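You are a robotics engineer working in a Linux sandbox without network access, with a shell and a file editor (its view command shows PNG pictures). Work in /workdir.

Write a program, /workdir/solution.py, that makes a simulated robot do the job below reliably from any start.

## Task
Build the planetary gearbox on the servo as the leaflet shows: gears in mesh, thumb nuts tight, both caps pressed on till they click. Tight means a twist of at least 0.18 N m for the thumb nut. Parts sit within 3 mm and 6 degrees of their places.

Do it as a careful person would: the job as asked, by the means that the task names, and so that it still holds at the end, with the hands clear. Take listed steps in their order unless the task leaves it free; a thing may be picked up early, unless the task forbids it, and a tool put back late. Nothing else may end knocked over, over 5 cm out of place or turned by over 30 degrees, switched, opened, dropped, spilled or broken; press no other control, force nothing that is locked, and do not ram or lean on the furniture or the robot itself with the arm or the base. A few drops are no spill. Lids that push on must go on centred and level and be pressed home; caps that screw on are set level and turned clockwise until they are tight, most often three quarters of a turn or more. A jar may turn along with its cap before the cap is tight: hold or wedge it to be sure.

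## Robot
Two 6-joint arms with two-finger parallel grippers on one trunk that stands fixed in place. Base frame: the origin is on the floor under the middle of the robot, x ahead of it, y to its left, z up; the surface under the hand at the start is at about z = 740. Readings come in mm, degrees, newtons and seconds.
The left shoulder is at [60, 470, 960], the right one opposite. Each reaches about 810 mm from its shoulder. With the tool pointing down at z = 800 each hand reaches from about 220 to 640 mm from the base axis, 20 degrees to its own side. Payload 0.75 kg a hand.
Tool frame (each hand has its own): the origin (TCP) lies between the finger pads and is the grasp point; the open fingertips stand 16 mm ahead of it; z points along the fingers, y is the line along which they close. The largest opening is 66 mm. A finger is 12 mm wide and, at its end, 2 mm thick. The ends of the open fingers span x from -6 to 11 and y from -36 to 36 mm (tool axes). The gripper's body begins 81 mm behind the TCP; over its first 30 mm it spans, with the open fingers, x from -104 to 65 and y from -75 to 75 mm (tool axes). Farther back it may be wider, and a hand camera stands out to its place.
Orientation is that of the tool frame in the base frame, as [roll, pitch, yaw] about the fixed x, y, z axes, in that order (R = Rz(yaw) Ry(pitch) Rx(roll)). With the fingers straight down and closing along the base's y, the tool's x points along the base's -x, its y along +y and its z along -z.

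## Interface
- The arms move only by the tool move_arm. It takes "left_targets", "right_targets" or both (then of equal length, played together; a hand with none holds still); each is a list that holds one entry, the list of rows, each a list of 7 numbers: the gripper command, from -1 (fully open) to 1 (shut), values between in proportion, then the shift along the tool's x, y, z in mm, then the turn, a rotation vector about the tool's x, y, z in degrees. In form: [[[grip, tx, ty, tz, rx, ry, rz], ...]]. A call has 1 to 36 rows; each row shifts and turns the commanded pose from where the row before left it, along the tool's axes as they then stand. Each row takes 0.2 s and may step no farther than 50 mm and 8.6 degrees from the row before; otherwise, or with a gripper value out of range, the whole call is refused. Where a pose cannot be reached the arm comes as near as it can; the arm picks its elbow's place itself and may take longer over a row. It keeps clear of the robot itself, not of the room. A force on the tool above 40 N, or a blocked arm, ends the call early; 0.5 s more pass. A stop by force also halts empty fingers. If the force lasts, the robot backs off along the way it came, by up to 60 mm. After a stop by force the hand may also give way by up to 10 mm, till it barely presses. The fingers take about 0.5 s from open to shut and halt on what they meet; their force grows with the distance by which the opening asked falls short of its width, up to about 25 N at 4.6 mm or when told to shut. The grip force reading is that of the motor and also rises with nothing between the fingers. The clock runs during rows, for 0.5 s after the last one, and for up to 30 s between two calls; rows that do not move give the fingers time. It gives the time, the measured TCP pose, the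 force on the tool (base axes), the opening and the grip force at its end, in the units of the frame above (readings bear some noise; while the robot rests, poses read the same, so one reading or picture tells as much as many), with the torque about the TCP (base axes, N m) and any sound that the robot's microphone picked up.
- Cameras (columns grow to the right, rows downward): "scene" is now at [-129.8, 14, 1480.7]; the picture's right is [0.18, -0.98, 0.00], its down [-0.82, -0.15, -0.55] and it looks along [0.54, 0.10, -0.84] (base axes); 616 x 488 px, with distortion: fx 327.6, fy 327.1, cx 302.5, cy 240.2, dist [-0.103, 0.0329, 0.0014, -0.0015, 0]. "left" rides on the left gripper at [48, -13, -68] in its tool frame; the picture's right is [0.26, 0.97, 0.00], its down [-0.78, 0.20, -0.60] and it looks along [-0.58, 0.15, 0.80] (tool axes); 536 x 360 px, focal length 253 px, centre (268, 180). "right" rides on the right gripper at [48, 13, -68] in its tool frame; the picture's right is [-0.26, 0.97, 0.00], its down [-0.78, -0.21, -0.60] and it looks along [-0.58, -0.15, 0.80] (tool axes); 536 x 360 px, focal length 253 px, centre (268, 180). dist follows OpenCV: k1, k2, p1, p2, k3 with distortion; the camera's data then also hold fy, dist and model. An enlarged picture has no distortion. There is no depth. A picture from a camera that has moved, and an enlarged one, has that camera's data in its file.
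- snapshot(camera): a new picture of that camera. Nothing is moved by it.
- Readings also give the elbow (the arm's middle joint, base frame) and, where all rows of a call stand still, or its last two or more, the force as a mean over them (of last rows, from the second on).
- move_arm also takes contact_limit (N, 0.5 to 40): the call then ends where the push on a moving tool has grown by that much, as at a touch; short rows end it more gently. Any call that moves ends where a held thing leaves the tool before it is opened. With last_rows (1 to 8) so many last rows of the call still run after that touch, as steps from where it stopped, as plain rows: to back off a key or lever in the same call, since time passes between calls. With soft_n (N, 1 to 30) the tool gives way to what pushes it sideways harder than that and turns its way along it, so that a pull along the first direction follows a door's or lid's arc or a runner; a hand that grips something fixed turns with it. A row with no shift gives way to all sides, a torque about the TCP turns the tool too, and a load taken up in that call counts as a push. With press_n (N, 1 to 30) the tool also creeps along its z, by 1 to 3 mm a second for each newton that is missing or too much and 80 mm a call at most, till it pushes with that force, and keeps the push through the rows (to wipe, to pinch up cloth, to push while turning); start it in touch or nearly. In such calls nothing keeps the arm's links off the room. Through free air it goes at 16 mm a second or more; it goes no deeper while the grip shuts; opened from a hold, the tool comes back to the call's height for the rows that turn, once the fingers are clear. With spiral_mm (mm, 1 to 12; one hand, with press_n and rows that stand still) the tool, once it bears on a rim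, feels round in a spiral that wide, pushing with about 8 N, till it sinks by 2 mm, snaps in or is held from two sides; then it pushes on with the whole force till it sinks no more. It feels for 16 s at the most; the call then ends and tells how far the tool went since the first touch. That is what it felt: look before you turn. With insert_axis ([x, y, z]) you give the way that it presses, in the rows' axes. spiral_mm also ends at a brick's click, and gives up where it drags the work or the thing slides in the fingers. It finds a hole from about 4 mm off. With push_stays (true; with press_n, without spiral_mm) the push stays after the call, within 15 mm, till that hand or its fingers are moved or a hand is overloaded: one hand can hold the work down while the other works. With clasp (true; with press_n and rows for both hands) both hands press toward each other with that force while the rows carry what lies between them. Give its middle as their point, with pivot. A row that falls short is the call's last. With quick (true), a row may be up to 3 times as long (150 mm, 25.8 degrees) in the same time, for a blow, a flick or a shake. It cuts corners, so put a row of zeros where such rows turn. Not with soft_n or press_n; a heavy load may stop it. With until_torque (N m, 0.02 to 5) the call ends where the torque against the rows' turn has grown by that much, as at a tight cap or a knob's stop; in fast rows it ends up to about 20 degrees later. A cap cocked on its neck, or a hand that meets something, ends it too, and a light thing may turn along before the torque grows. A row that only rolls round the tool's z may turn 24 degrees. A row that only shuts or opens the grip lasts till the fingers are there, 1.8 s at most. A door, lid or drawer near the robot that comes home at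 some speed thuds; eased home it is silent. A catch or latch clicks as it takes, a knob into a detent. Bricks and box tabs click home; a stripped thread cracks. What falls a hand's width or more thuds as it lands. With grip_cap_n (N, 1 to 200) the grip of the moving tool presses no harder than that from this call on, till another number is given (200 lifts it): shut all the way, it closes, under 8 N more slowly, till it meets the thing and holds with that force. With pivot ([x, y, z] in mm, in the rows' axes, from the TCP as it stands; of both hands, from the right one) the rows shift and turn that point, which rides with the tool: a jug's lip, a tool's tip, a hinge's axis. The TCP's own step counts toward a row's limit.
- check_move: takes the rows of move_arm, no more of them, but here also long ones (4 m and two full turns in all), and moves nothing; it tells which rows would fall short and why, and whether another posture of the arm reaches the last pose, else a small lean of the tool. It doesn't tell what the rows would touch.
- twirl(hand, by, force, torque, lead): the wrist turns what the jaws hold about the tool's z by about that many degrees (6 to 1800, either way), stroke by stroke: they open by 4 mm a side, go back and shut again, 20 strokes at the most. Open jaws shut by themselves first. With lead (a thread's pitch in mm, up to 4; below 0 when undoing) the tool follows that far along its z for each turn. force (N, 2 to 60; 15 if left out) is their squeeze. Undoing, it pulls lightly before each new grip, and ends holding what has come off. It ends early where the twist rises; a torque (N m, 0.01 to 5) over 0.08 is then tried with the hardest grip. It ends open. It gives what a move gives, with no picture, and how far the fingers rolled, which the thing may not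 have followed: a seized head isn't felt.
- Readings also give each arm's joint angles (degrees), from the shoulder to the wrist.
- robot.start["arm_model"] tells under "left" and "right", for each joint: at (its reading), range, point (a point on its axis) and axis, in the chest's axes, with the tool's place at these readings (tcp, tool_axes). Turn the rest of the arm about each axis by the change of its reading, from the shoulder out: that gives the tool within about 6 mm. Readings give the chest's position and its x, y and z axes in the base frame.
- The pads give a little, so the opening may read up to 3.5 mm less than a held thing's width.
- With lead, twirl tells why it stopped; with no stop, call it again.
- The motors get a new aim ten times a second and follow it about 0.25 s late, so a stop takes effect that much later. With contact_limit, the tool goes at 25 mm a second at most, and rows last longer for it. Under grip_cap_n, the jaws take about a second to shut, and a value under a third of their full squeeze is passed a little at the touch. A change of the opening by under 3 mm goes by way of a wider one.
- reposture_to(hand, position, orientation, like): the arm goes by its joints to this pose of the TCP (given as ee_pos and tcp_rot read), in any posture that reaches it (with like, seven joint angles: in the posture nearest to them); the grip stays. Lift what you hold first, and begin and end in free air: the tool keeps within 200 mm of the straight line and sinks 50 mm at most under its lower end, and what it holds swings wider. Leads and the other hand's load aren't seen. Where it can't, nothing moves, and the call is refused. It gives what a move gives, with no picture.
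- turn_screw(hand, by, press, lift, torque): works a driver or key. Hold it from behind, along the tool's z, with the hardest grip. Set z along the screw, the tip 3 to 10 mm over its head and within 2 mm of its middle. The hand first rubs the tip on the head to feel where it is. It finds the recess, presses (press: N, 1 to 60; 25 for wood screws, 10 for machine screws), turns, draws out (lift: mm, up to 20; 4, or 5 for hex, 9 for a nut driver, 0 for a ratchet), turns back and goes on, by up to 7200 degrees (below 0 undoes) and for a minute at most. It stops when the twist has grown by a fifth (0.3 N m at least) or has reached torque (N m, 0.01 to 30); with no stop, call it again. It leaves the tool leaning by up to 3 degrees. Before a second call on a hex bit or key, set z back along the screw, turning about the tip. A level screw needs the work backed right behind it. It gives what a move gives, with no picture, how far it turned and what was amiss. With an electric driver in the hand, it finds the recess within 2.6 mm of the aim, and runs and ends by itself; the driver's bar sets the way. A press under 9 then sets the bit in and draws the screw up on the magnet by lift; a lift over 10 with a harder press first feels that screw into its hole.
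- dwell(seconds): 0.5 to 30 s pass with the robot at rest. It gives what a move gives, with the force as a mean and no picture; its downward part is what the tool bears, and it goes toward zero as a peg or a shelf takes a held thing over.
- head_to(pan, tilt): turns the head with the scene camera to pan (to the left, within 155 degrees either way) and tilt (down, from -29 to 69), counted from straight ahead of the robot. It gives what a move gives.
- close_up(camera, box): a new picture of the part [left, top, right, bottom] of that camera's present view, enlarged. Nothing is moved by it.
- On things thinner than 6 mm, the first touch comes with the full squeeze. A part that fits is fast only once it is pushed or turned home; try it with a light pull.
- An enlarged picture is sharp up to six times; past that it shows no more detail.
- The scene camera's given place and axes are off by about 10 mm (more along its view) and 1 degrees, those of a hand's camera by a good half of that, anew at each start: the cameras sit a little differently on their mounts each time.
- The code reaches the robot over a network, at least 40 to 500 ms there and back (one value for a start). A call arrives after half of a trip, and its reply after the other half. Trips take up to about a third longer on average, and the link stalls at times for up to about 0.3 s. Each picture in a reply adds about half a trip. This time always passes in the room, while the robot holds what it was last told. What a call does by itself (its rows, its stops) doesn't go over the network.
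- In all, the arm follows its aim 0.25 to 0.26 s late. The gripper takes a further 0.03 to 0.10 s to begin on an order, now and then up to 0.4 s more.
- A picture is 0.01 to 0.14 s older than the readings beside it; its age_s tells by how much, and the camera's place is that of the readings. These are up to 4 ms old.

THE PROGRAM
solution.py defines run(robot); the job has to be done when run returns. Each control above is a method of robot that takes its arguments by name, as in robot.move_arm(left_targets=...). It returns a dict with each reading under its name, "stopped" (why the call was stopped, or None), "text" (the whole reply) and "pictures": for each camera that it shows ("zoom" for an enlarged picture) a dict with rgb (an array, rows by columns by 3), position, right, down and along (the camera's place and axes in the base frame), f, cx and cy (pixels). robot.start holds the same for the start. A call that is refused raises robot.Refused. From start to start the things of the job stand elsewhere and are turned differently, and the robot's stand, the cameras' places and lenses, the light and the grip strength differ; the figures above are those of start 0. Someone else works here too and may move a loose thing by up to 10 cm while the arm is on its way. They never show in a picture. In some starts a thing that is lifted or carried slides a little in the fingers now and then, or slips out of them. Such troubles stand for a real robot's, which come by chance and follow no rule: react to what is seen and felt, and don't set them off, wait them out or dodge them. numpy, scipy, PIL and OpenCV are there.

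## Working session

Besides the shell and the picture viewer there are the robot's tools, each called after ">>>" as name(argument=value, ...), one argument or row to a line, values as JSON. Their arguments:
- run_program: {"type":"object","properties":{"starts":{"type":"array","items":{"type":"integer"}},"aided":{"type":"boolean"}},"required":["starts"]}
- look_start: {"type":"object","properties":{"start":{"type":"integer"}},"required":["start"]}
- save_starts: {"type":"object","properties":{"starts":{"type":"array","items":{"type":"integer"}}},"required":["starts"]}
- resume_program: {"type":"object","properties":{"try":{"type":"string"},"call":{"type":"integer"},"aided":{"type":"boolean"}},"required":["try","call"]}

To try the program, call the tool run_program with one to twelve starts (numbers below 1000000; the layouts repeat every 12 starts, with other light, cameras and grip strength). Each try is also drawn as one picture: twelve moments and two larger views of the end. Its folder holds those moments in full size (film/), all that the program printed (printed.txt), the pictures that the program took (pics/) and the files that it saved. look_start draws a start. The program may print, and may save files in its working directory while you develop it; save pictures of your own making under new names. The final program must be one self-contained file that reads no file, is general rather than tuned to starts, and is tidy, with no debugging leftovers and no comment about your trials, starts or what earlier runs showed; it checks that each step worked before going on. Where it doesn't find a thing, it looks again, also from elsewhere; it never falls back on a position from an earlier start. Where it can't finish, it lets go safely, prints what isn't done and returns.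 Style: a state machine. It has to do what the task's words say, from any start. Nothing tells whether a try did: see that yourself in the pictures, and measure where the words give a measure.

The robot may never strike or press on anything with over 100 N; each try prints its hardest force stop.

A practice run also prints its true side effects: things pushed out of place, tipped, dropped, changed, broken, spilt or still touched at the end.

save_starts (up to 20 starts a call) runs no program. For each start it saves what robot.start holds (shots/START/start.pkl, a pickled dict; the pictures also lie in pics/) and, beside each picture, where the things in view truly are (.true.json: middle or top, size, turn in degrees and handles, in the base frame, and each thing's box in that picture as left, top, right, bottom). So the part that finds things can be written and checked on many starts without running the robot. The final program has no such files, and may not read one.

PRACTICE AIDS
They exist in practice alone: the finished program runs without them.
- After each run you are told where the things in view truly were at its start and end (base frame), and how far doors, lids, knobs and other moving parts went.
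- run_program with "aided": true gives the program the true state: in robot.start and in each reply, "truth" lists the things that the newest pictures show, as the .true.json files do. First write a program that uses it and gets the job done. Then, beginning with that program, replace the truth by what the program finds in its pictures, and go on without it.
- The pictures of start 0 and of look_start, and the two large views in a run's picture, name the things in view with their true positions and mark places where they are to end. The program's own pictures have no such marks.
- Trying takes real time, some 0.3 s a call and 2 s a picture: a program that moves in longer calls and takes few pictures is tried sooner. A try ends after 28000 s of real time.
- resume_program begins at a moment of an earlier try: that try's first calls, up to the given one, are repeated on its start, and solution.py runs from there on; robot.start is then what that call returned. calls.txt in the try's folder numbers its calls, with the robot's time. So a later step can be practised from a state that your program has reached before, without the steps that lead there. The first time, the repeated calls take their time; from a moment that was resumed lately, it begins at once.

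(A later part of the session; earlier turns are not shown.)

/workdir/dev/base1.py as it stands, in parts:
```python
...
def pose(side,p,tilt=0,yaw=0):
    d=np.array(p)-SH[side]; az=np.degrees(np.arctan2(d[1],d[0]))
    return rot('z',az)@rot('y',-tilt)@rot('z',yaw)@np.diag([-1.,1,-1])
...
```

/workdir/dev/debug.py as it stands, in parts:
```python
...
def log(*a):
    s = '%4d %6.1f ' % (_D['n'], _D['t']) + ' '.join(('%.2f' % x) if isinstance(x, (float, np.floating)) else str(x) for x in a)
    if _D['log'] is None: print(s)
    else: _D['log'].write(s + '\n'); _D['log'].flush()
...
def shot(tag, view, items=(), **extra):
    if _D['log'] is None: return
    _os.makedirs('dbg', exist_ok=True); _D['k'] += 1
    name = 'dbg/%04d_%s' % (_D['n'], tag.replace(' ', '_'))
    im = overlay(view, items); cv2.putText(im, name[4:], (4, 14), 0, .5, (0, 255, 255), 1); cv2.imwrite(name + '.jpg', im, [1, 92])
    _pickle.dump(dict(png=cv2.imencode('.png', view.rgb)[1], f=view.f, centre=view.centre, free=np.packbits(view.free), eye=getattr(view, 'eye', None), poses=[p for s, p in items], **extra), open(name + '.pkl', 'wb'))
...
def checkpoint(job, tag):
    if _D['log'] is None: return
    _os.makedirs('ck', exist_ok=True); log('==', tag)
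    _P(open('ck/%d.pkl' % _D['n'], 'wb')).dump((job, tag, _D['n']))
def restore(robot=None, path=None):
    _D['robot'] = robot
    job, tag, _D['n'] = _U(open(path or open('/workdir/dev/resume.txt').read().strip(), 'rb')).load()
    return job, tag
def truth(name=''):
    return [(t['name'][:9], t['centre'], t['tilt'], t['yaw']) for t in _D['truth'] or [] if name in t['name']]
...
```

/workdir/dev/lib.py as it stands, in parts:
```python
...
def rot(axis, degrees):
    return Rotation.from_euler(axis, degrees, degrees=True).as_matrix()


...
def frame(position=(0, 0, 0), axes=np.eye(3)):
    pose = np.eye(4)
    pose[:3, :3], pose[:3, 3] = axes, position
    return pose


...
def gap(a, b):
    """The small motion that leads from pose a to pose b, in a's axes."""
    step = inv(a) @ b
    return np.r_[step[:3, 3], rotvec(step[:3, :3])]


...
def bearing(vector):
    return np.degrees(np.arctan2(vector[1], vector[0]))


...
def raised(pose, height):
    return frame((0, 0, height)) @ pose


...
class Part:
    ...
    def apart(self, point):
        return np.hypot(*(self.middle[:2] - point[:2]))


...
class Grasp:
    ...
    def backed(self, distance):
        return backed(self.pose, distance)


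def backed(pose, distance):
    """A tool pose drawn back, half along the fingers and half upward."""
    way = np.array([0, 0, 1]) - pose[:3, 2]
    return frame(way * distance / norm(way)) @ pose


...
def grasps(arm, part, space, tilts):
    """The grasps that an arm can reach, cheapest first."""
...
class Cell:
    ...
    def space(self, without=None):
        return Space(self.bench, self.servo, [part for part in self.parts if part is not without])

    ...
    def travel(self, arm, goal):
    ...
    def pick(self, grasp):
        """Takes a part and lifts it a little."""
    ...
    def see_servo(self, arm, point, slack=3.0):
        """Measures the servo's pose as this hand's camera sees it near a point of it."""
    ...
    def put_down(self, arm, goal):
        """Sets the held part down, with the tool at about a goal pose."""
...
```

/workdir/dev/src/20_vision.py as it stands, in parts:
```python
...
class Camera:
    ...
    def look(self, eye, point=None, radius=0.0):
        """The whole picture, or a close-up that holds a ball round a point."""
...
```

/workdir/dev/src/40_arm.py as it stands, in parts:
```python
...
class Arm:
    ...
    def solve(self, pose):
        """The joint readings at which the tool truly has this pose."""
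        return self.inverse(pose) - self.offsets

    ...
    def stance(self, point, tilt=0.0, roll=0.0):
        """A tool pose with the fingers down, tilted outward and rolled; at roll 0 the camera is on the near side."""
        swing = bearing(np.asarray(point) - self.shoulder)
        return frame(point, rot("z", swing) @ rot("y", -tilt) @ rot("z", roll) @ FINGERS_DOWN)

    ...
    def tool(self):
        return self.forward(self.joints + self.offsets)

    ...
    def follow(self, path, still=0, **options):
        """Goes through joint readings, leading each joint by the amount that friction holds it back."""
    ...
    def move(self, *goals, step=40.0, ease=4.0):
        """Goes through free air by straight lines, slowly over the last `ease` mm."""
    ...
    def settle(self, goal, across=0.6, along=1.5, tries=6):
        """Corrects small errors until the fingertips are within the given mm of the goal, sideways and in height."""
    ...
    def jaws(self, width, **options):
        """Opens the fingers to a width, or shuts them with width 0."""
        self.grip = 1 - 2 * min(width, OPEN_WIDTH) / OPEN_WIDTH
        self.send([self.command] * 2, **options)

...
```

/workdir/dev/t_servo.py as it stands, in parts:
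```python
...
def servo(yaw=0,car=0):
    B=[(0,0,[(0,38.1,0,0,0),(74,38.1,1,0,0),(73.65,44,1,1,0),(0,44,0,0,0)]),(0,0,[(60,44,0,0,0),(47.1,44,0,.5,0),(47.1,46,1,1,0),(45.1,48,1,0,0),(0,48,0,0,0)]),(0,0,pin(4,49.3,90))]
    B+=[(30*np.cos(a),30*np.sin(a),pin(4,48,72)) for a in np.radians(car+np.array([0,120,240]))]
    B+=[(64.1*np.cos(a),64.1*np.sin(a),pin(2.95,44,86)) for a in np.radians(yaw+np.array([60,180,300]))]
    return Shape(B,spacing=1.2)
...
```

```bash
cd /workdir/dev; cat src/80_cell* debug.py build.py exp/e1.py dm.py mont.py lay.py; ls /workdir /workdir/start0 /workdir/runs /workdir/shots
```

```text
# ---------------------------------------------------------------- seeing and handling parts

HEAD_PAN, HEAD_TILT = 10, 50
PARKS = {"left": np.array([330.0, 480.0, 1000.0]), "right": np.array([330.0, -400.0, 1000.0])}
TILES = [(x, y) for x in (350, 620) for y in (380, 100, -180)]


class Load:
    """A part in a hand, with its pose in the tool's frame."""

    def __init__(self, kind, pose, width):
        self.kind, self.pose, self.width = kind, pose, width


class Cell:
    """The robot, what it knows of the scene, and the steps that move loose parts about."""

    def __init__(self, robot):
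        self.robot = robot
        self.arms = self.left, self.right = Arm(robot, "left"), Arm(robot, "right")
        self.scene = Camera(robot, "scene", robot.start["pictures"]["scene"])
        self.eye = self.servo = self.bench = None
        self.carrier, self.mounted, self.parts = 0.0, [], []

    def space(self, without=None):
        return Space(self.bench, self.servo, [part for part in self.parts if part is not without])

    # getting to know the scene

    def calibrate(self):
        """Finds the servo, then the errors of cameras and joints from pictures of it and of the fingers."""
        fingers = {}
        for arm in self.arms:
            arm.synchronise()
            sights = []
            for width in (26, OPEN_WIDTH):
                arm.jaws(width)
                view = arm.camera.look(arm.mount, (0, 0, -6), 14 + 0.3 * width)
                sights.insert(0, (view, Fingers(arm.width)))
            fingers[arm] = fit_fingers(sights, arm.mount)
            log("fingers", fingers[arm].score)  #D
            arm.move(arm.stance(PARKS[arm.side]))
        self.robot.head_to(pan=HEAD_PAN, tilt=HEAD_TILT)
        self.eye = camera_pose(self.robot.snapshot(camera="scene")["pictures"]["scene"])
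        shape = servo_shape()
        view = self.scene.look(self.eye, (480, 100, 745), 400)
        seeds = [frame((x, y, 749), rot("z", yaw)) for x in (400, 520, 640) for y in range(-120, 361, 120) for yaw in range(0, 120, 20)]
        servo = self.eye @ fit_servo(view, seeds, shape, doubt([40, 40, 8, 1, 1, 15]), 80).pose
        close = self.scene.look(self.eye, servo[:3, 3] + (0, 0, 45), 120)
        fit = fit_servo(close, [servo @ frame(axes=rot("z", yaw)) for yaw in range(-60, 60, 6)], shape, doubt([40, 40, 20, 2, 2, 10]), 15)
        servo = self.eye @ fit.pose
        self.scene.grey = view.grey = plate_colour(close, servo)
        calibration = Calibration(self.arms, self.eye, frame(servo[:3, 3], rot("z", bearing(servo[:3, 0]))), fit)
        for arm in self.arms:
            calibration.add_fingers(arm, fingers[arm])
        calibration.solve()
        for arm in self.arms:
            greys = []
            for pose in viewpoints(arm, calibration.servo[:3, 3] + (0, 0, 55), 7 if arm is self.left else 5):
                arm.move(pose)
                near = arm.look(calibration.servo[:3, 3] + (0, 0, 55), 125)
                seen = [inv(near.eye) @ calibration.servo @ frame(axes=rot("z", yaw)) for yaw in (-4, 0, 4)]
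                fit = fit_servo(near, [near.eye @ scaled(pose, factor) for pose in seen for factor in (0.95, 1, 1.05)],
                                shape, doubt([30, 30, 30, 5, 5, 5]), 45)
                log("view", fit.score, fit.share)  #D
                if fit.score > 0.5:
                    calibration.add_servo(arm, arm.joints, fit)
                    greys.append(plate_colour(near, near.eye @ fit.pose))
            arm.camera.grey = np.median(greys, axis=0)
            arm.move(arm.stance(PARKS[arm.side]))
        misses = calibration.solve()
        log("calibration", misses.round(1), calibration.values[12:], calibration.servo[:3, 3])  #D
        self.eye = view.eye = calibration.eye
        self.servo = calibration.servo
        self.bench = Bench(view, self.servo)

    def park(self, arm):
        if norm(arm.tool[:3, 3] - PARKS[arm.side]) > 40:
            self.travel(arm, arm.stance(PARKS[arm.side]))

    def mask_servo(self, view):
        top = max([PLATE_TOP] + [z + kind.height for kind, (_, _, z) in self.mounted])
        view.blank(place(inv(view.eye) @ self.servo, drum((67, 0), (SERVO_RADIUS, 38), (SERVO_RADIUS, top))), 2)

    def survey(self):
        """Looks over the whole bench for loose parts."""
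        for arm in self.arms:
            self.park(arm)
        found = []
        for x, y in TILES:
            view = self.scene.look(self.eye, (x, y, self.bench.top), 170)
            self.mask_servo(view)
            found += [part for kind in KINDS for part in spot_parts(view, kind, self.bench)]
        self.parts = sift(found, self.eye[:3, 3], 0.2)
        log("survey", *["%s%s %.2f;" % (p.kind.name[:7], p.middle.round(), p.score) for p in self.parts])  #D

    # moving about

    def outline(self, arm):
        """The points of a hand and its load, in the tool's frame."""
        points = hand_points(arm.width)
        return np.vstack([points, place(arm.held.pose, arm.held.kind.hull)]) if arm.held else points

    def travel(self, arm, goal):
        other = self.right if arm is self.left else self.left
        if norm(goal[:3, 3] - PARKS[arm.side]) > 1:
            self.park(other)
        arm.synchronise()
        stops = way(arm, arm.tool, goal, self.space(), self.outline(arm))
        if stops is None:
            raise Trouble("there is no clear way for the hand")
        arm.move(*stops, step=30 if arm.held else 45)

    def inspect(self, arm, part):
        """Looks at a part from close by and notes its pose. Tells whether it is there."""
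        kind = part.kind
        view = arm.look(part.middle, kind.radius + 28)
        self.mask_servo(view)
        seen = fit_part(view, kind, view.pixels(part.middle[None])[0], self.bench, 20, True)
        shot("part", view, [(kind.shape, inv(view.eye) @ seen.pose)], kind=kind.name, prior=part.pose)  #D
        log("inspect", kind.name, seen.score, "moved", seen.middle - part.middle, "lean", lean(seen.pose), "z", seen.pose[2, 3] - self.bench.top)  #D
        if seen.score > 0.45:
            part.pose, part.score = seen.pose, seen.score
            if lean(part.pose) < 3:
                part.pose = frame(part.pose[:3, 3], rot("z", bearing(part.pose[:3, 0])))
        return seen.score > 0.45

    def pick(self, grasp):
        """Takes a part and lifts it a little."""
        arm, part = grasp.arm, grasp.part
        arm.grip = 1 - 2 * grasp.opening / OPEN_WIDTH
        self.travel(arm, grasp.backed(HOVER))
        if not self.inspect(arm, part):
            raise Trouble(f"the {part.kind.name} is not where it was seen")
        grasp = Grasp(arm, part, grasp.yaw, grasp.tilt)
        above = grasp.backed(part.kind.height - part.kind.hold + 7)
        arm.move(above)
        arm.settle(above, 1.2, 3)
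        arm.move(grasp.pose, step=5, ease=2)
        arm.settle(grasp.pose, 1.0, 0.9, 3)
        arm.jaws(0)
        log("gripped", arm.width, arm.reply[arm.side + "_grasp_force"], gap(grasp.pose, arm.tool))  #D
        if not -5 < arm.width - part.kind.waist < 2:
            arm.jaws(grasp.opening)
            arm.move(grasp.backed(HOVER))
            raise Trouble(f"the fingers missed the {part.kind.name}")
        pose = inv(arm.tool) @ part.pose
        pose[1, 3] = (inv(grasp.pose) @ part.pose)[1, 3]
        arm.held = Load(part.kind, pose, arm.width)
        self.parts.remove(part)
        arm.move(raised(arm.tool, 35), step=12)

    def see_load(self, arm):
        """Measures how the held part sits in the fingers."""
        load = arm.held
        kind = load.kind
        view = arm.look(place(arm.tool @ load.pose, (0, 0, kind.height / 2)), kind.radius + 14)
        grip = frame(place(inv(load.pose), (0, 0, 12)), load.pose[:3, :3].T)
        prior = inv(arm.mount) @ load.pose
        fits = search(view, kind.shape, [prior @ frame((0, 0, shift)) for shift in (-3, 0, 3)], doubt([2, 0.5, 2, 1, 3, 3], grip), 6)
        shot("load", view, [(kind.shape, fits[0].pose)], kind=kind.name, prior=prior, mount=arm.mount, width=arm.width)  #D
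        log("load", fits[0].score, fits[0].share, "shift", carry_over(inv(grip)) @ gap(prior, fits[0].pose), "pose", (arm.mount @ fits[0].pose)[:3, 2:].T.ravel(), "sd", np.sqrt(np.diag(inv(fits[0].info + 1e-3 * np.eye(6)))))  #D
        load.pose = arm.mount @ fits[0].pose
        return fits[0].score

    def see_servo(self, arm, point, slack=3.0):
        """Measures the servo's pose as this hand's camera sees it near a point of it."""
        view = arm.look(place(self.servo, np.multiply(point, [0.5, 0.5, 0]) + [0, 0, 60]), 70)
        if arm.held:
            for piece in arm.held.kind.pieces[arm.held.kind is COVER:] if arm.held.kind is not RING else ():
                view.blank(place(inv(arm.mount) @ arm.held.pose, piece))
        shape = servo_shape(self.carrier, self.mounted)
        fit = fit_servo(view, [self.servo], shape, doubt([slack, slack, 1.5, 0.4, 0.4, slack], frame(point)), 2 * slack)
        shot("servo", view, [(shape, fit.pose)], prior=self.servo, mounted=[(k.name, p) for k, p in self.mounted])  #D
        log("servo", fit.score, fit.share, "shift", carry_over(frame(-np.array(point))) @ gap(self.servo, view.eye @ fit.pose))  #D
        return view.eye @ fit.pose, fit.score

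    def put_down(self, arm, goal):
        """Sets the held part down, with the tool at about a goal pose."""
        load = arm.held
        self.travel(arm, raised(goal, 22))
        self.see_load(arm)
        pose = goal @ load.pose
        goal = raised(goal, self.bench.level(pose[:3, 3]) - place(pose, load.kind.hull)[:, 2].min())
        arm.move(raised(goal, 6))
        arm.settle(raised(goal, 6), 2, 1.5, 2)
        arm.move(raised(goal, -2), step=2)
        log("put down", gap(goal, arm.tool), arm.force)  #D
        pose = arm.tool @ load.pose
        arm.jaws(load.kind.waist + 12)
        arm.held = None
        arm.move(backed(arm.tool, HOVER), step=15)
        part = Part(load.kind, frame(np.r_[pose[:2, 3], self.bench.level(pose[:3, 3])], rot("z", bearing(pose[:3, 0]))), 0.8)
        self.parts.append(part)
        return part
import time as _time, pickle as _pickle, traceback as _tb, os as _os
np.set_printoptions(precision=2, suppress=True, linewidth=220)
_D = dict(t=0.0, n=0, log=None, pics=[], truth=None, k=0)
def log(*a):
    s = '%4d %6.1f ' % (_D['n'], _D['t']) + ' '.join(('%.2f' % x) if isinstance(x, (float, np.floating)) else str(x) for x in a)
    if _D['log'] is None: print(s)
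    else: _D['log'].write(s + '\n'); _D['log'].flush()
def overlay(view, items, sc=1):
    im = cv2.resize(np.ascontiguousarray(view.rgb[:, :, ::-1]), None, fx=sc, fy=sc, interpolation=cv2.INTER_CUBIC)
    for k, (shape, pose) in enumerate(items):
        px = view.trace(shape, pose)[1]
        for u in ((px[view.usable(px)] + .5) * sc - .5).round().astype(int):
            im[u[1], u[0]] = [(255, 0, 255), (0, 255, 0), (255, 255, 0)][k % 3]
    return im
def shot(tag, view, items=(), **extra):
    if _D['log'] is None: return
    _os.makedirs('dbg', exist_ok=True); _D['k'] += 1
    name = 'dbg/%04d_%s' % (_D['n'], tag.replace(' ', '_'))
    im = overlay(view, items); cv2.putText(im, name[4:], (4, 14), 0, .5, (0, 255, 255), 1); cv2.imwrite(name + '.jpg', im, [1, 92])
    _pickle.dump(dict(png=cv2.imencode('.png', view.rgb)[1], f=view.f, centre=view.centre, free=np.packbits(view.free), eye=getattr(view, 'eye', None), poses=[p for s, p in items], **extra), open(name + '.pkl', 'wb'))
class _Spy:
    def __init__(s, r): s._r = r; s.start = r.start; s.Refused = r.Refused; _D['truth'] = r.start.get('truth'); s._f = open('replies.txt', 'w')
    def __getattr__(s, name):
        def call(**k):
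            _D['n'] += 1
            try: r = getattr(s._r, name)(**k)
            except s._r.Refused as e:
                log('REFUSED', name, e); _D['n'] -= 1; raise
            _D['t'] = r.get('time_s', _D['t'])
            if r.get('truth'): _D['truth'] = r['truth']
            odd = [l for l in r['text'].splitlines() if not l.startswith(('time_s', 'left_', 'right_', 'chest', 'head pan', 'left joints', 'right joints', 'taken')) and 'it has an f' not in l]
            if odd: log('  >>', name, ' | '.join(odd))
            s._f.write('%d %s %s\n%s\n' % (_D['n'], name, {a: (np.round(b, 2).tolist() if 'targets' in a else b) for a, b in k.items()}, r['text'])); s._f.flush()
            return r
        return call
class _P(_pickle.Pickler):
    def persistent_id(s, o):
        if isinstance(o, _Spy): return '_robot'
        if isinstance(o, (type, Kind)):
            for k, v in globals().items():
                if v is o and (isinstance(o, Kind) or o.__module__ == Kind.__module__): return k
class _U(_pickle.Unpickler):
    def persistent_load(s, k): return _D.get('robot') if k == '_robot' else globals()[k]
def checkpoint(job, tag):
    if _D['log'] is None: return
    _os.makedirs('ck', exist_ok=True); log('==', tag)
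    _P(open('ck/%d.pkl' % _D['n'], 'wb')).dump((job, tag, _D['n']))
def restore(robot=None, path=None):
    _D['robot'] = robot
    job, tag, _D['n'] = _U(open(path or open('/workdir/dev/resume.txt').read().strip(), 'rb')).load()
    return job, tag
def truth(name=''):
    return [(t['name'][:9], t['centre'], t['tilt'], t['yaw']) for t in _D['truth'] or [] if name in t['name']]
def wrap_run(inner):
    def outer(robot):
        _D['log'] = open('log.txt', 'w'); t0 = _time.time(); c0 = _time.process_time()
        try: inner(_Spy(robot))
        except Exception:
            log(_tb.format_exc()); print(_tb.format_exc()[-700:])
        log('real %.0f s, cpu %.0f s' % (_time.time() - t0, _time.process_time() - c0))
    return outer
import sys,glob,re
mode=sys.argv[1] if len(sys.argv)>1 else 'debug'
out=[]
for f in sorted(glob.glob('/workdir/dev/src/*.py')):
    out.append(open(f).read().strip('\n'))
s='\n\n\n'.join(out)+'\n'
if mode=='final':
    s=''.join(l for l in s.splitlines(True) if not l.rstrip().endswith('#D'))
else:
    s+='\n\n'+open('/workdir/dev/debug.py').read()
    if mode=='exp': s+='\n\n'+open(f'/workdir/dev/exp/{sys.argv[2]}.py').read()
    s+='\nrun=wrap_run(run)\n' if mode!='lib' else ''
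compile(s,'solution.py','exec')
open('/workdir/dev/lib.py' if mode=='lib' else '/workdir/solution.py','w').write(s)
print(mode,len(s.splitlines()),'lines')
def run(robot):
    c=Cell(robot); c.calibrate(); c.survey(); checkpoint(c,'surveyed')
    L=c.left
    log(truth('servo'))
    for kind in (BUSH,PLANET,SUN,SLEEVE,NUT,MAGNET,ENCODER,RING):
        G=[g for p in c.parts if p.kind is kind and p.score>.6 for g in grasps(L,p,c.space(p),[0])[:1]]
        if not G: continue
        g=min(G,key=lambda g:g.cost); log('grasp',kind.name,g.part.middle,g.yaw,g.cost)
        try:
            c.pick(g); p=c.put_down(L,g.pose); c.inspect(L,p)
        except Trouble as e: log('trouble',e)
        checkpoint(c,'after '+kind.name)
import sys,glob
from mont import *
fs=[f for a in sys.argv[3:] for f in sorted(glob.glob('/workdir/runs/'+a))]; print(len(fs))
mont([cv2.imread(f) for f in fs[:30]],int(sys.argv[1]),scale=float(sys.argv[2]))
import pickle,cv2,sys,numpy as np
def mont(ims,n=3,out='/tmp/m.png',scale=1):
    h=max(i.shape[0] for i in ims); w=max(i.shape[1] for i in ims)
    ims=[cv2.copyMakeBorder(i,0,h-i.shape[0],0,w-i.shape[1],cv2.BORDER_CONSTANT) for i in ims]
    while len(ims)%n: ims.append(ims[0]*0)
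    m=np.vstack([np.hstack(ims[i:i+n]) for i in range(0,len(ims),n)])
    if scale!=1: m=cv2.resize(m,None,fx=scale,fy=scale,interpolation=cv2.INTER_AREA if scale<1 else cv2.INTER_CUBIC)
    cv2.imwrite(out,m)
def lab(rgb,t):
    im=np.ascontiguousarray(rgb[:,:,::-1]); cv2.putText(im,str(t),(4,14),0,.5,(0,255,255),1); return im
def plot(x,y,c=None,title='',W=400,H=260,line=False):
    x=np.asarray(x,float); y=np.asarray(y,float); im=np.full((H,W,3),255,'u1'); c=np.zeros(len(x),int) if c is None else np.asarray(c).astype(int)
    x0,x1,y0,y1=x.min(),x.max()+1e-6,y.min(),y.max()+1e-6; U=lambda v:int(45+(v-x0)/(x1-x0)*(W-55)); V=lambda v:int(H-20-(v-y0)/(y1-y0)*(H-40))
    for v in np.linspace(y0,y1,6): cv2.line(im,(45,V(v)),(W,V(v)),(225,225,225)); cv2.putText(im,'%.2f'%v,(0,V(v)+4),0,.38,(0,0,0))
    for v in np.linspace(x0,x1,5): cv2.putText(im,'%.4g'%v,(U(v)-15,H-4),0,.38,(0,0,0))
    cols=[(0,0,0),(0,0,255),(0,160,0),(200,0,200),(0,160,220),(160,160,0),(255,0,0)]
    for k,(a,b,cc) in enumerate(zip(x,y,c)):
        cv2.circle(im,(U(a),V(b)),2,cols[cc%7 if cc>=0 else cc],-1)
        if line and k and c[k-1]==cc: cv2.line(im,(U(a),V(b)),(U(x[k-1]),V(y[k-1])),cols[cc%7])
    cv2.putText(im,title,(60,12),0,.45,(0,0,0)); return im
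import json,glob,numpy as np,pickle,cv2
ims=[]
for st in range(12):
    t=json.load(open(glob.glob(f'/workdir/shots/{st}/pics/*scene*.true.json')[0]))
    if st==0: print(str(t)[:700])
    T=t if isinstance(t,list) else t.get('things')
    print(st,' '.join('%s(%d,%d,%d)'%(x['name'].split()[0][:2]+x['name'].split()[-1][:1],*x['centre']) for x in T))
/workdir:
dev
pics
runs
shots
solution.py
start0

/workdir/runs:
002_start0
003_start0
004_start0
004_start5
004_start9
005_start0
005_start5
005_start9
006_start0
006_start1
006_start10
006_start11
006_start2
006_start3
006_start4
006_start5
006_start6
006_start7
006_start8
006_start9
007_start0
007_start3

/workdir/shots:
0
1
10
11
2
3
4
5
6
7
8
9

/workdir/start0:
pics
```

View /workdir/start0/pics/000_scene.png

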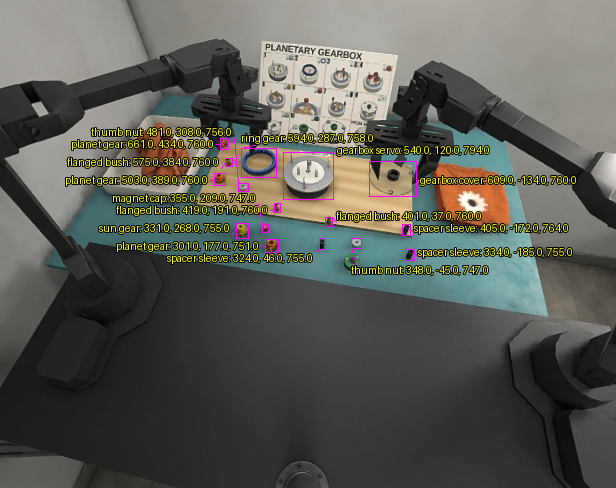

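```bash
cd /workdir/dev; cat /workdir/runs/007_start0/log.txt | head -60; sed -n 40,52p /workdir/runs/007_start0/calls.txt; python3 lay.py | tail -12
```

```text
   5    3.8 fingers 0.92
  11   10.8 fingers 0.92
  18   24.3 view 0.83 0.94
  20   26.9 view 0.80 0.97
  22   30.6 view 0.86 0.97
  24   34.3 view 0.84 0.83
  26   37.1 view 0.84 1.00
  28   40.4 view 0.78 0.75
  30   44.3 view 0.79 0.99
  33   55.4 view 0.80 1.00
  35   59.0 view 0.82 0.77
  37   61.8 view 0.82 0.92
  39   64.7 view 0.78 0.83
  41   67.5 view 0.82 0.87
  42   71.4 calibration [0.3 0.4 0.8 1.4 2.  0.7 1.  0.5 0.5 0.9 0.9 0.9 0.7 0.9 0.6] [ 1.07  0.52 -0.5  -4.87  1.36  0.81 -0.19 -1.37 -1.31  0.3   0.25 -0.01  1.08  0.69 -0.99 -1.04 -1.2  -0.08  4.3   7.28  6.22  0.17  0.08 -0.26] [539.91 127.41 747.81]
  48   71.4 survey cover[ 611. -126.  758.] 0.94; encoder[289. -34. 747.] 0.90; ring ge[593. 295. 756.] 0.89; magnet [354. 215. 746.] 0.94; planet [301. 183. 750.] 0.78; thumb n[350. -39. 746.] 0.78; spacer [325.  52. 753.] 0.78; spacer [ 337. -180.  753.] 0.77; flanged[402.  44. 759.] 0.76; spacer [ 407. -165.  762.] 0.76; thumb n[442. -94. 755.] 0.75; sun gea[330. 274. 754.] 0.74; planet [501. 396. 759.] 0.74; flanged[419. 198. 759.] 0.74; planet [658. 442. 759.] 0.74; flanged[574. 392. 759.] 0.70; thumb n[480. 315. 755.] 0.68;
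  48   71.4 == surveyed
  48   71.4 [('gearbox s', [540.0, 120.0, 794.0], 0, -90.0)]
  48   71.4 grasp flanged bush [419.06 198.18 758.51] -37.12 0.21
  50   80.4 inspect flanged bush 0.75 moved [-0.45 -0.97  1.25] lean 0.08 z 0.96
  51   82.3    settle [-0.82  0.78 -0.37] 0.31 [-0.03  0.2  -0.47  0.13  0.41  0.15] [ 1  1  1  1 -1 -1]
  52   84.4    settle [-0.34 -0.56 -0.55] 0.10 [-0.07 -0.03 -0.08 -0.04  0.2  -0.03] [ 1  1 -1  1 -1  1]
  53   85.8 gripped 11.00 24.90 [-0.53 -0.89  0.89  0.21 -0.1  -0.19]
  56   89.6 load 0.71 0.52 shift [-0.72  0.21 -0.11 -0.26 -0.08  0.28] pose [-0.   -0.01 -1.    1.33  0.28 24.99] sd [ 0.24  0.11  0.55  0.44  0.44 31.62]
  57   91.5    settle [-0.29  1.58 -1.29] 0.64 [ 0.1  -0.31  0.3   0.11 -0.59 -0.16] [ 1  1  1  1 -1 -1]
  58   93.2 put down [ 0.21  0.57 -0.67 -0.05  0.12  0.01] [-0.9  2.1 11.6]
  61   96.7 inspect flanged bush 0.75 moved [-0.2   0.25  0.62] lean 0.12 z 0.62
  61   96.7 == after flanged bush
  61   96.7 grasp planet gear [500.62 396.04 758.73] -9.53 0.24
  63   99.5 inspect planet gear 0.71 moved [-0.54 -0.34  0.76] lean 0.23 z 0.68
  64  101.3    settle [-1.46  1.79 -0.8 ] 0.52 [ 0.28  0.1  -0.38 -0.21  0.17  0.89] [-1  1  1 -1 -1 -1]
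  65  102.5    settle [-0.6   1.05 -2.06] 0.20 [ 0.08 -0.19 -0.14  0.1   0.22 -0.13] [ 1  1 -1 -1 -1  1]
  66  103.6    settle [ 0.57 -0.81  0.82] 0.38 [-0.13  0.19 -0.17  0.11  0.34 -0.12] [ 1 -1 -1 -1 -1  1]
  67  105.3    settle [-0.72 -0.57 -0.31] 0.35 [-0.12  0.14 -0.36  0.08  0.39  0.13] [-1  1  1  1 -1 -1]
  68  106.6 gripped 19.10 24.70 [ 0.92 -0.43  0.9  -0.07 -0.08  0.29]
  71  110.5 load 0.67 0.68 shift [-0.75  0.1   1.09 -0.16  0.22  0.05] pose [-0.01 -0.   -1.   -0.06  0.15 30.69] sd [ 0.43  0.38  0.42  1.05  0.74 31.62]
  72  112.4    settle [-0.63  0.02 -0.71] 0.46 [-0.03 -0.19  0.19  0.04 -0.36  0.23] [-1  1 -1 -1 -1  1]
  73  114.1 put down [-0.68  0.64  0.56  0.02 -0.12 -0.24] [-0.5  0.2  7.6]
  76  117.6 inspect planet gear 0.72 moved [-0.63  0.11  0.61] lean 0.21 z 0.61
  76  117.6 == after planet gear
  76  117.6 grasp sun gear [329.76 273.88 754.39] -36.01 0.26
  78  120.3 inspect sun gear 0.66 moved [ 0.   -0.31  1.14] lean 0.66 z -7.78
  79  122.3    settle [ 1.66  1.97 -0.16] 0.33 [ 0.45 -0.02 -0.02 -0.02  0.11  0.79] [ 1  1  1 -1 -1  1]
  80  123.5    settle [ 1.28  1.49 -0.12] 0.25 [ 0.21  0.01 -0.05  0.31  0.14  0.09] [ 1 -1  1 -1 -1  1]
  81  124.6    settle [ 0.69  0.99 -0.22] 0.25 [ 0.08  0.01 -0.09  0.31  0.17 -0.03] [ 1 -1  1 -1 -1  1]
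  82  125.7    settle [-0.78 -0.44 -0.22] 0.49 [-0.25  0.07 -0.19  0.29  0.25 -0.04] [ 1 -1  1 -1 -1  1]
  83  127.8    settle [-0.49 -0.38 -0.24] 0.19 [-0.08  0.05 -0.18 -0.05  0.28  0.06] [-1  1  1  1 -1 -1]
  84  129.2 gripped 18.50 24.60 [ 1.26 -0.3   1.02  0.02  0.13  0.09]
  87  133.0 load 0.73 0.62 shift [-0.41  0.28  1.3   0.33  2.86  0.04] pose [-0.05  0.01 -1.    0.9   0.15 36.27] sd [ 0.33  0.22  0.33  0.49  0.47 31.62]
  88  134.9    settle [-0.44  1.43 -0.88] 0.50 [ 0.09 -0.17  0.04  0.18 -0.25  0.25] [ 1  1  1 -1 -1  1]
  89  136.7 put down [-0.33 -0.08  0.69  0.13 -0.15  0.01] [-0.6  1.8  9.9]
  92  140.1 inspect sun gear 0.68 moved [0.94 0.32 0.18] lean 1.60 z -8.82
  92  140.1 == after sun gear
  92  140.1 grasp spacer sleeve [325.38  52.25 753.43] -57.56 0.19
  94  143.0 inspect spacer sleeve 0.85 moved [-0.05 -0.7   0.07] lean 0.30 z -9.30
  95  144.9    settle [-0.66 -1.21 -1.43] 0.37 [-0.18 -0.22  0.11  0.12  0.18  0.11] [-1  1  1  1 -1 -1]
  96  146.0    settle [-1.84 -0.28 -1.86] 0.27 [-0.16 -0.12 -0.19 -0.1   0.23  0.14] [-1 -1  1  1 -1 -1]
  97  147.2    settle [-0.34  0.09 -0.17] 0.13 [ 0.01  0.08 -0.18 -0.11  0.19  0.12] [-1 -1  1  1 -1 -1]
  98  149.3    settle [-0.21  1.8  -1.59] 0.18 [ 0.1   0.2  -0.77 -0.02  0.74  0.07] [-1  1  1 -1 -1  1]
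  99  150.4    settle [-0.46  1.26 -1.3 ] 0.33 [-0.06 -0.07 -0.16  0.26  0.   -0.31] [ 1  1 -1 -1  1  1]
40 67.5 s move_arm
41 67.7 s close_up
42 71.4 s move_arm
43 71.9 s close_up
44 72.9 s close_up
45 73.7 s close_up
46 74.3 s close_up
47 75.0 s close_up
48 75.7 s close_up
49 80.4 s move_arm
50 80.6 s close_up
51 82.3 s move_arm
52 84.4 s move_arm
0 ges(540,120,794) rig(594,287,758) flb(575,384,760) plg(661,434,760) flb(401,37,760) plg(503,389,760) flb(419,191,760) plg(301,177,751) sug(331,268,755) sps(334,-185,755) sps(324,46,755) sps(405,-172,764) gec(609,-134,760) mac(355,209,747) thn(481,308,756) thn(348,-45,747)
1 ges(550,120,794) rig(613,290,758) flb(650,62,760) plg(661,121,760) flb(521,391,760) plg(524,301,760) flb(414,167,760) plg(279,234,751) sug(337,65,755) sps(499,-121,764) sps(542,-188,764) sps(268,33,755) gec(610,-66,760) mac(351,438,747) thn(415,0,756) thn(368,244,747)
2 ges(540,120,794) rig(591,311,758) flb(484,446,751) plg(585,443,757) flb(414,353,760) plg(326,362,751) flb(271,353,751) plg(483,357,760) sug(386,188,760) sps(474,-208,755) sps(639,88,764) sps(320,-5,755) gec(595,-67,760) mac(657,215,756) thn(298,115,747) thn(388,-243,747)
3 ges(501,115,794) rig(533,299,758) flb(284,306,751) plg(607,429,760) flb(324,143,751) plg(656,160,760) flb(407,392,760) plg(757,404,751) sug(422,311,764) sps(343,306,755) sps(617,65,764) sps(547,-172,764) gec(605,-64,760) mac(510,429,756) thn(346,235,747) thn(605,-180,756)
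4 ges(540,120,794) rig(536,368,758) flb(320,189,751) plg(412,285,760) flb(387,60,751) plg(657,116,760) flb(347,104,751) plg(730,418,751) sug(272,184,755) sps(381,228,747) sps(307,-98,755) sps(350,-173,755) gec(609,-51,760) mac(421,414,756) thn(546,-172,756) thn(298,130,747)
5 ges(540,120,794) rig(607,300,758) flb(639,51,760) plg(481,366,760) flb(343,29,751) plg(570,397,760) flb(318,300,751) plg(461,432,760) sug(668,198,764) sps(304,58,755) sps(308,124,755) sps(497,-48,764) gec(595,-67,760) mac(332,414,747) thn(428,-34,756) thn(346,178,747)
6 ges(530,112,794) rig(600,278,758) flb(395,443,751) plg(765,431,751) flb(274,-2,751) plg(438,411,760) flb(511,353,760) plg(408,187,760) sug(309,174,755) sps(420,-131,764) sps(645,145,764) sps(653,26,764) gec(575,-124,760) mac(476,366,756) thn(311,-128,747) thn(452,-2,756)
7 ges(483,138,794) rig(558,296,758) flb(584,151,760) plg(618,415,760) plg(682,445,756) flb(674,62,760) plg(343,207,751) sug(357,281,755) sps(476,308,764) sps(444,-94,764) sps(376,2,755) gec(610,-72,760) mac(296,294,747) thn(581,-207,752) thn(323,-147,747) thn(303,-3,747)
8 ges(540,120,794) rig(608,288,758) flb(429,-38,760) plg(319,307,751) flb(285,154,751) plg(695,447,751) flb(387,289,751) plg(632,433,760) sug(429,105,764) sps(387,215,755) sps(647,125,764) sps(376,-25,755) gec(595,-67,760) mac(575,397,756) thn(432,43,756) thn(347,103,747)
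9 ges(540,120,794) rig(590,295,758) flb(413,207,760) plg(666,424,760) flb(345,212,751) plg(559,433,760) flb(650,163,760) plg(405,445,757) sug(311,277,755) sps(391,-199,755) sps(677,91,764) sps(391,5,755) gec(595,-67,760) mac(470,281,756) thn(331,91,747) thn(358,-47,747)
10 ges(540,120,794) rig(608,288,758) flb(426,418,760) plg(741,426,751) flb(469,-39,760) plg(421,266,760) flb(668,111,760) plg(651,198,760) sug(653,392,764) sps(424,-110,764) sps(407,86,764) sps(312,-1,755) gec(595,-67,760) mac(432,319,756) thn(348,45,747) thn(422,193,756)
11 ges(540,120,794) rig(608,288,758) flb(533,6,760) plg(292,244,751) flb(355,285,751) plg(498,444,757) flb(456,298,760) plg(770,369,751) sug(661,137,764) sps(370,-27,755) sps(409,185,764) sps(366,95,755) gec(607,-144,760) mac(652,208,756) thn(481,-186,756) thn(426,90,756)
```

```bash
cd /workdir/dev; cat > exp/e2.py <<'E'
def run(robot):
    c,tag=restore(robot); L=c.left
    p=min(c.parts,key=lambda p:p.apart(np.array([419,198])))
    g=grasps(L,p,c.space(p),[0])[0]; c.pick(g)
    c.put_down(L,L.stance(np.r_[340,390,g.pose[2,3]]))
    checkpoint(c,'blocker moved')
    foot=c.servo[:3,3]
    grip=L.stance(foot+(0,0,80),15)
    L.grip=1-2*24/66
    c.travel(L,backed(grip,50))
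    s,sc=c.see_servo(L,(0,0,80)); c.servo=s
    grip=L.stance(s[:3,3]+(0,0,80),15)
    L.move(backed(grip,30)); L.settle(backed(grip,30),1.5,2)
    L.move(grip,step=8); L.settle(grip,1.5,2,2)
    L.jaws(0); log('grip',L.width,L.force, truth('servo'))
    checkpoint(c,'gripped')
    t0=L.tool
    run=np.r_[470-foot[0],160-foot[1],0]
    for k in range(1,9):
        goal=frame(run*k/8)@t0
        L.follow([L.solve(goal)],still=2)
        shot('drag',c.scene.look(c.eye,foot+run/2+(0,0,50),140))
        log('drag',k,L.tool[:3,3]-goal[:3,3],gap(goal,L.tool)[3:],L.force,truth('servo'))
    L.jaws(24); L.move(backed(L.tool,50))
    shot('drag',c.scene.look(c.eye,foot+run/2+(0,0,50),140)); log(truth('servo'))
    c.servo=frame(run)@c.servo
    s,sc=c.see_servo(L,(0,0,80),10); c.servo=frame(s[:3,3],rot('z',bearing(s[:3,0]))); log(s[:3,3])
    checkpoint(c,'dragged')
E
echo /workdir/runs/007_start0/ck/48.pkl > resume.txt; python3 build.py exp e2
```

```text
exp 1368 lines
```

>>> resume_program(
  try="007_start0",
  call=48,
  aided=true,
)

```text
start 0: the program ran to its end; ended at 128 s after 41 calls; force stops 0; side effects: none; picture: runs/008_start0/film.png
truly, at the start (base frame, mm): gearbox servo middle [540.0, 120.0, 794.0], turned -90.0 degrees; ring gear middle [594.0, 287.0, 758.0], turned -74.0 degrees; flanged bush middle [575.0, 384.0, 760.0], turned 61.0 degrees; planet gear middle [661.0, 434.0, 760.0], turned 39.0 degrees; flanged bush middle [401.0, 37.0, 760.0], turned 143.0 degrees; planet gear middle [503.0, 389.0, 760.0], turned -86.0 degrees; flanged bush middle [419.0, 191.0, 760.0], turned 179.0 degrees; planet gear middle [301.0, 177.0, 751.0], turned 35.0 degrees; sun gear middle [331.0, 268.0, 755.0], turned 149.0 degrees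; spacer sleeve middle [334.0, -185.0, 755.0], turned -152.0 degrees; spacer sleeve middle [324.0, 46.0, 755.0], turned 76.0 degrees; spacer sleeve middle [405.0, -172.0, 764.0], turned -119.0 degrees; gearbox cover middle [609.0, -134.0, 760.0], turned -93.0 degrees; magnet cap middle [355.0, 209.0, 747.0], turned -4.0 degrees; thumb nut middle [481.0, 308.0, 756.0], turned 139.0 degrees; thumb nut middle [348.0, -45.0, 747.0], turned 89.0 degrees
truly, at the end (base frame, mm): gearbox servo middle [477.0, 155.0, 794.0], turned -87.0 degrees; ring gear middle [543.0, 311.0, 758.0], turned -74.0 degrees; flanged bush middle [524.0, 408.0, 760.0], turned 61.0 degrees; planet gear middle [610.0, 458.0, 760.0], turned 39.0 degrees; flanged bush middle [337.0, 52.0, 747.0], turned 87.0 degrees; planet gear middle [452.0, 414.0, 760.0], turned -86.0 degrees; flanged bush middle [340.0, 386.0, 751.0], turned -159.0 degrees; planet gear middle [301.0, 177.0, 751.0], turned 35.0 degrees; sun gear middle [331.0, 268.0, 755.0], turned 149.0 degrees; spacer sleeve middle [334.0, -185.0, 755.0], turned -152.0 degrees; spacer sleeve middle [318.0, 47.0, 755.0], turned 84.0 degrees; spacer sleeve middle [354.0, -148.0, 764.0], turned -119.0 degrees; gearbox cover middle [558.0, -109.0, 760.0], turned -93.0 degrees; magnet cap middle [340.0, 211.0, 747.0], turned 9.0 degrees; thumb nut middle [429.0, 333.0, 756.0], turned 139.0 degrees; thumb nut middle [336.0, -43.0, 747.0], turned 99.0 degrees
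```

```bash
cd /workdir/dev; grep -v settle ../runs/008_start0/log.txt; python3 dm.py 3 0.7 '008_start0/dbg/*drag.jpg'
```

```text
  50   79.9 inspect flanged bush 0.77 moved [-0.7  -0.97  1.2 ] lean 0.11 z 0.91
  55   87.6 gripped 10.90 25.20 [-1.7  -0.15 -2.17  0.1  -0.4  -0.01]
  58   92.7 load 0.71 0.54 shift [-1.56  0.2  -1.33 -0.46 -0.55  0.48] pose [ 0.   -0.01 -1.    1.69  0.35 26.84] sd [ 0.22  0.1   0.55  0.41  0.41 31.62]
  60   96.5 put down [-0.24  0.46 -0.08 -0.09 -0.16  0.24] [-2.9  1.3 11.6]
  62   99.9 == blocker moved
  64  103.5 servo 0.80 0.62 shift [-0.21 -0.05  0.43  0.05  0.14 -0.  ]
  69  110.8 grip 7.90 [ 3.9 -1.8 -0.1] [('gearbox s', [540.0, 120.0, 794.0], 0, -90.0)]
  69  110.8 == gripped
  71  112.1 drag 1 [3.96 0.17 0.08] [-0.23 -0.77 -0.3 ] [ 7.5 -4.8  0.2] [('gearbox s', [536.0, 124.0, 794.0], 0, -88.0)]
  73  113.8 drag 2 [4.32 2.01 0.28] [-0.23 -0.47 -0.42] [10.1 -6.2 -0.1] [('gearbox s', [528.0, 130.0, 794.0], 0, -88.0)]
  75  115.4 drag 3 [4.19 2.62 0.2 ] [ 0.02 -0.38 -0.5 ] [ 9.  -4.8  0.3] [('gearbox s', [519.0, 135.0, 794.0], 0, -88.0)]
  77  117.1 drag 4 [4.19 3.17 0.36] [-0.27 -0.45 -0.69] [ 9.  -5.6  0.5] [('gearbox s', [510.0, 139.0, 794.0], 0, -87.0)]
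  79  118.8 drag 5 [4.32 3.26 0.35] [-0.3  -0.51 -0.69] [ 9.3 -5.3 -0.4] [('gearbox s', [502.0, 144.0, 794.0], 0, -87.0)]
  81  120.5 drag 6 [5.13 3.11 0.31] [-0.26 -0.66 -0.6 ] [ 9.6 -4.9  0.6] [('gearbox s', [494.0, 147.0, 794.0], 0, -87.0)]
  83  122.1 drag 7 [6.09 2.34 0.3 ] [-0.3  -0.62 -0.84] [ 9.  -5.  -0.4] [('gearbox s', [486.0, 151.0, 794.0], 0, -87.0)]
  85  123.8 drag 8 [5.92 2.56 0.37] [-0.26 -0.63 -0.75] [ 8.9 -4.8  0. ] [('gearbox s', [477.0, 155.0, 794.0], 0, -87.0)]
  88  127.3 [('gearbox s', [477.0, 155.0, 794.0], 0, -87.0)]
  89  127.3 servo 0.78 0.63 shift [ 6.96  1.95  0.21 -0.05 -0.08  3.21]
  89  127.3 [476.65 161.95 748.42]
  89  127.3 == dragged
  89  127.3 real 80 s, cpu 1 s
9
```

View /tmp/m.png

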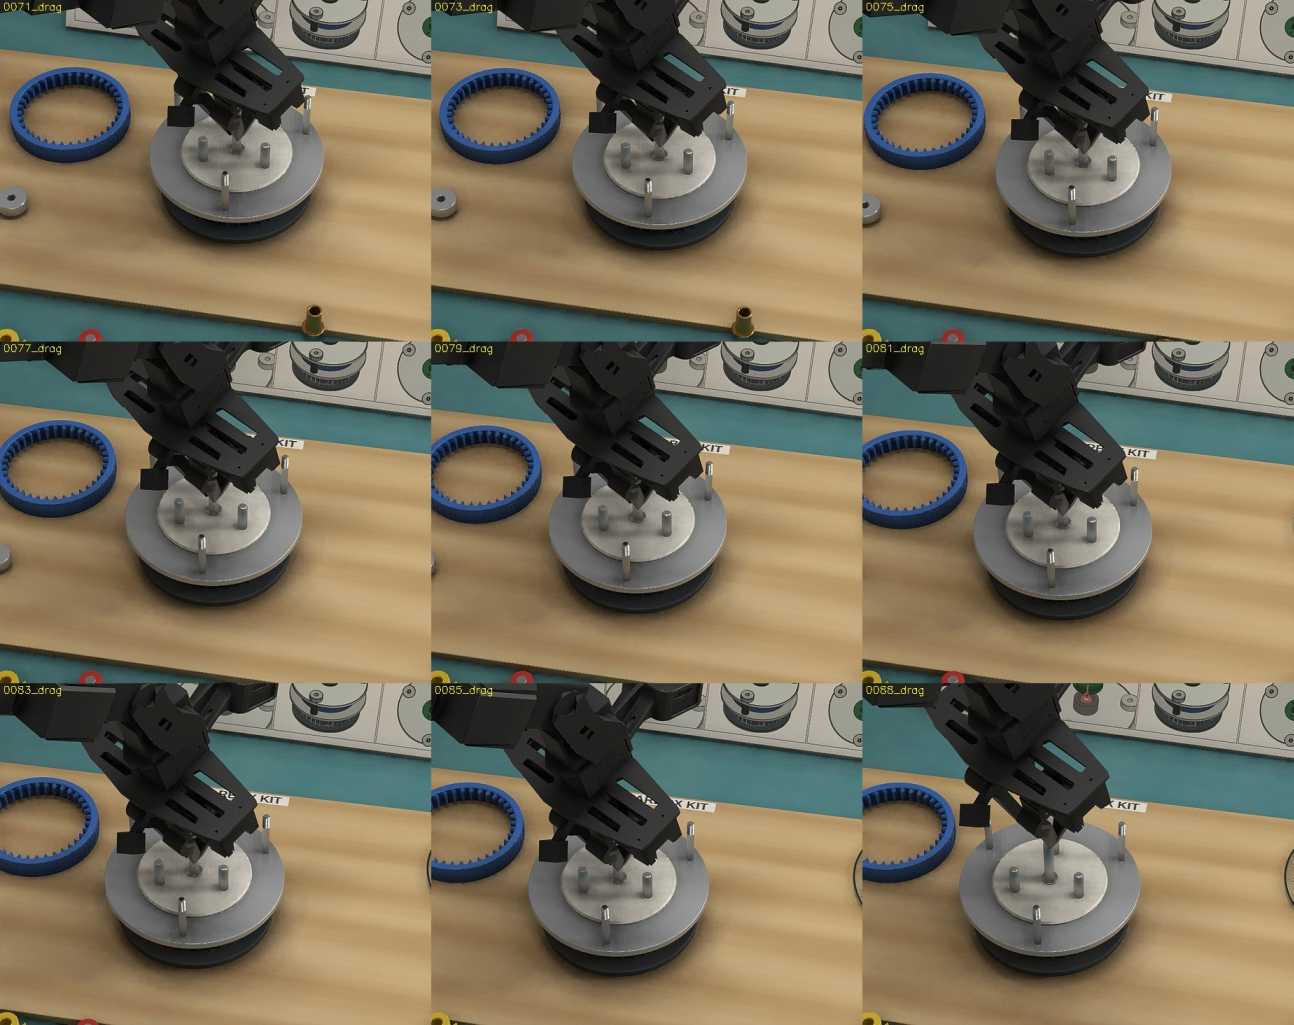

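```bash
cd /workdir/dev
cat > exp/e3.py <<'E'
def run(robot):
    c,tag=restore(robot); L=c.left
    foot=c.servo[:3,3]
    t0=L.tool
    run=np.r_[470-foot[0],160-foot[1],0]
    for k in range(1,9):
        goal=raised(t0,4*k)
        L.follow([L.solve(goal)],still=2)
        shot('drag',c.scene.look(c.eye,foot+run/2+(0,0,50),140))
        log('lift',k,L.tool[:3,3]-t0[:3,3],gap(goal,L.tool)[3:],L.force,L.width,truth('servo'))
        if L.tool[2,3]-t0[2,3]>7: break
    t1=goal
    for k in range(1,5):
        goal=frame(run*k/4)@t1
        L.follow([L.solve(frame(run*(k-j/5)/4)@t1) for j in (4,3,2,1,0)],still=2)
        shot('drag',c.scene.look(c.eye,foot+run/2+(0,0,50),140))
        log('drag',k,L.tool[:3,3]-goal[:3,3],L.tool[2,3]-t0[2,3],gap(goal,L.tool)[3:],L.force,truth('servo'),truth('ring'))
    L.move(frame(run)@t0,step=3)
    log(L.tool[:3,3]-goal[:3,3],L.tool[2,3]-t0[2,3],L.force)
    L.jaws(24); L.move(backed(L.tool,50))
    shot('drag',c.scene.look(c.eye,foot+run/2+(0,0,50),140)); log(truth('servo'))
    c.servo=frame(run)@c.servo
    s,sc=c.see_servo(L,(0,0,80),10); c.servo=frame(s[:3,3],rot('z',bearing(s[:3,0]))); log(s[:3,3])
    checkpoint(c,'dragged')
E
echo /workdir/runs/008_start0/ck/69.pkl > resume.txt; python3 build.py exp e3; sed -n 66,71p ../runs/008_start0/calls.txt
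```

```text
exp 1364 lines
66 106.6 s move_arm
67 108.3 s move_arm
68 109.4 s move_arm
69 110.8 s move_arm
70 112.1 s move_arm
71 112.3 s close_up
```

>>> resume_program(
  try="008_start0",
  call=69,
  aided=true,
)

```text
start 0: the program ran to its end; ended at 140 s after 29 calls; force stops 0; side effects: none; picture: runs/009_start0/film.png
truly, at the start (base frame, mm): gearbox servo middle [540.0, 120.0, 794.0], turned -90.0 degrees; ring gear middle [594.0, 287.0, 758.0], turned -74.0 degrees; flanged bush middle [575.0, 384.0, 760.0], turned 61.0 degrees; planet gear middle [661.0, 434.0, 760.0], turned 39.0 degrees; flanged bush middle [401.0, 37.0, 760.0], turned 143.0 degrees; planet gear middle [503.0, 389.0, 760.0], turned -86.0 degrees; flanged bush middle [419.0, 191.0, 760.0], turned 179.0 degrees; planet gear middle [301.0, 177.0, 751.0], turned 35.0 degrees; sun gear middle [331.0, 268.0, 755.0], turned 149.0 degrees; spacer sleeve middle [334.0, -185.0, 755.0], turned -152.0 degrees; spacer sleeve middle [324.0, 46.0, 755.0], turned 76.0 degrees; spacer sleeve middle [405.0, -172.0, 764.0], turned -119.0 degrees; gearbox cover middle [609.0, -134.0, 760.0], turned -93.0 degrees; magnet cap middle [355.0, 209.0, 747.0], turned -4.0 degrees; thumb nut middle [481.0, 308.0, 756.0], turned 139.0 degrees; thumb nut middle [348.0, -45.0, 747.0], turned 89.0 degrees
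truly, at the end (base frame, mm): gearbox servo middle [472.0, 163.0, 794.0], turned -64.0 degrees; ring gear middle [591.0, 288.0, 758.0], turned -74.0 degrees; flanged bush middle [572.0, 385.0, 760.0], turned 61.0 degrees; planet gear middle [658.0, 435.0, 760.0], turned 39.0 degrees; flanged bush middle [398.0, 39.0, 760.0], turned 143.0 degrees; planet gear middle [500.0, 390.0, 760.0], turned -86.0 degrees; flanged bush middle [340.0, 386.0, 751.0], turned -159.0 degrees; planet gear middle [301.0, 177.0, 751.0], turned 35.0 degrees; sun gear middle [331.0, 268.0, 755.0], turned 149.0 degrees; spacer sleeve middle [334.0, -185.0, 755.0], turned -152.0 degrees; spacer sleeve middle [324.0, 46.0, 755.0], turned 76.0 degrees; spacer sleeve middle [402.0, -171.0, 764.0], turned -119.0 degrees; gearbox cover middle [607.0, -133.0, 760.0], turned -93.0 degrees; magnet cap middle [355.0, 209.0, 747.0], turned -4.0 degrees; thumb nut middle [478.0, 309.0, 756.0], turned 139.0 degrees; thumb nut middle [348.0, -45.0, 747.0], turned 89.0 degrees
```

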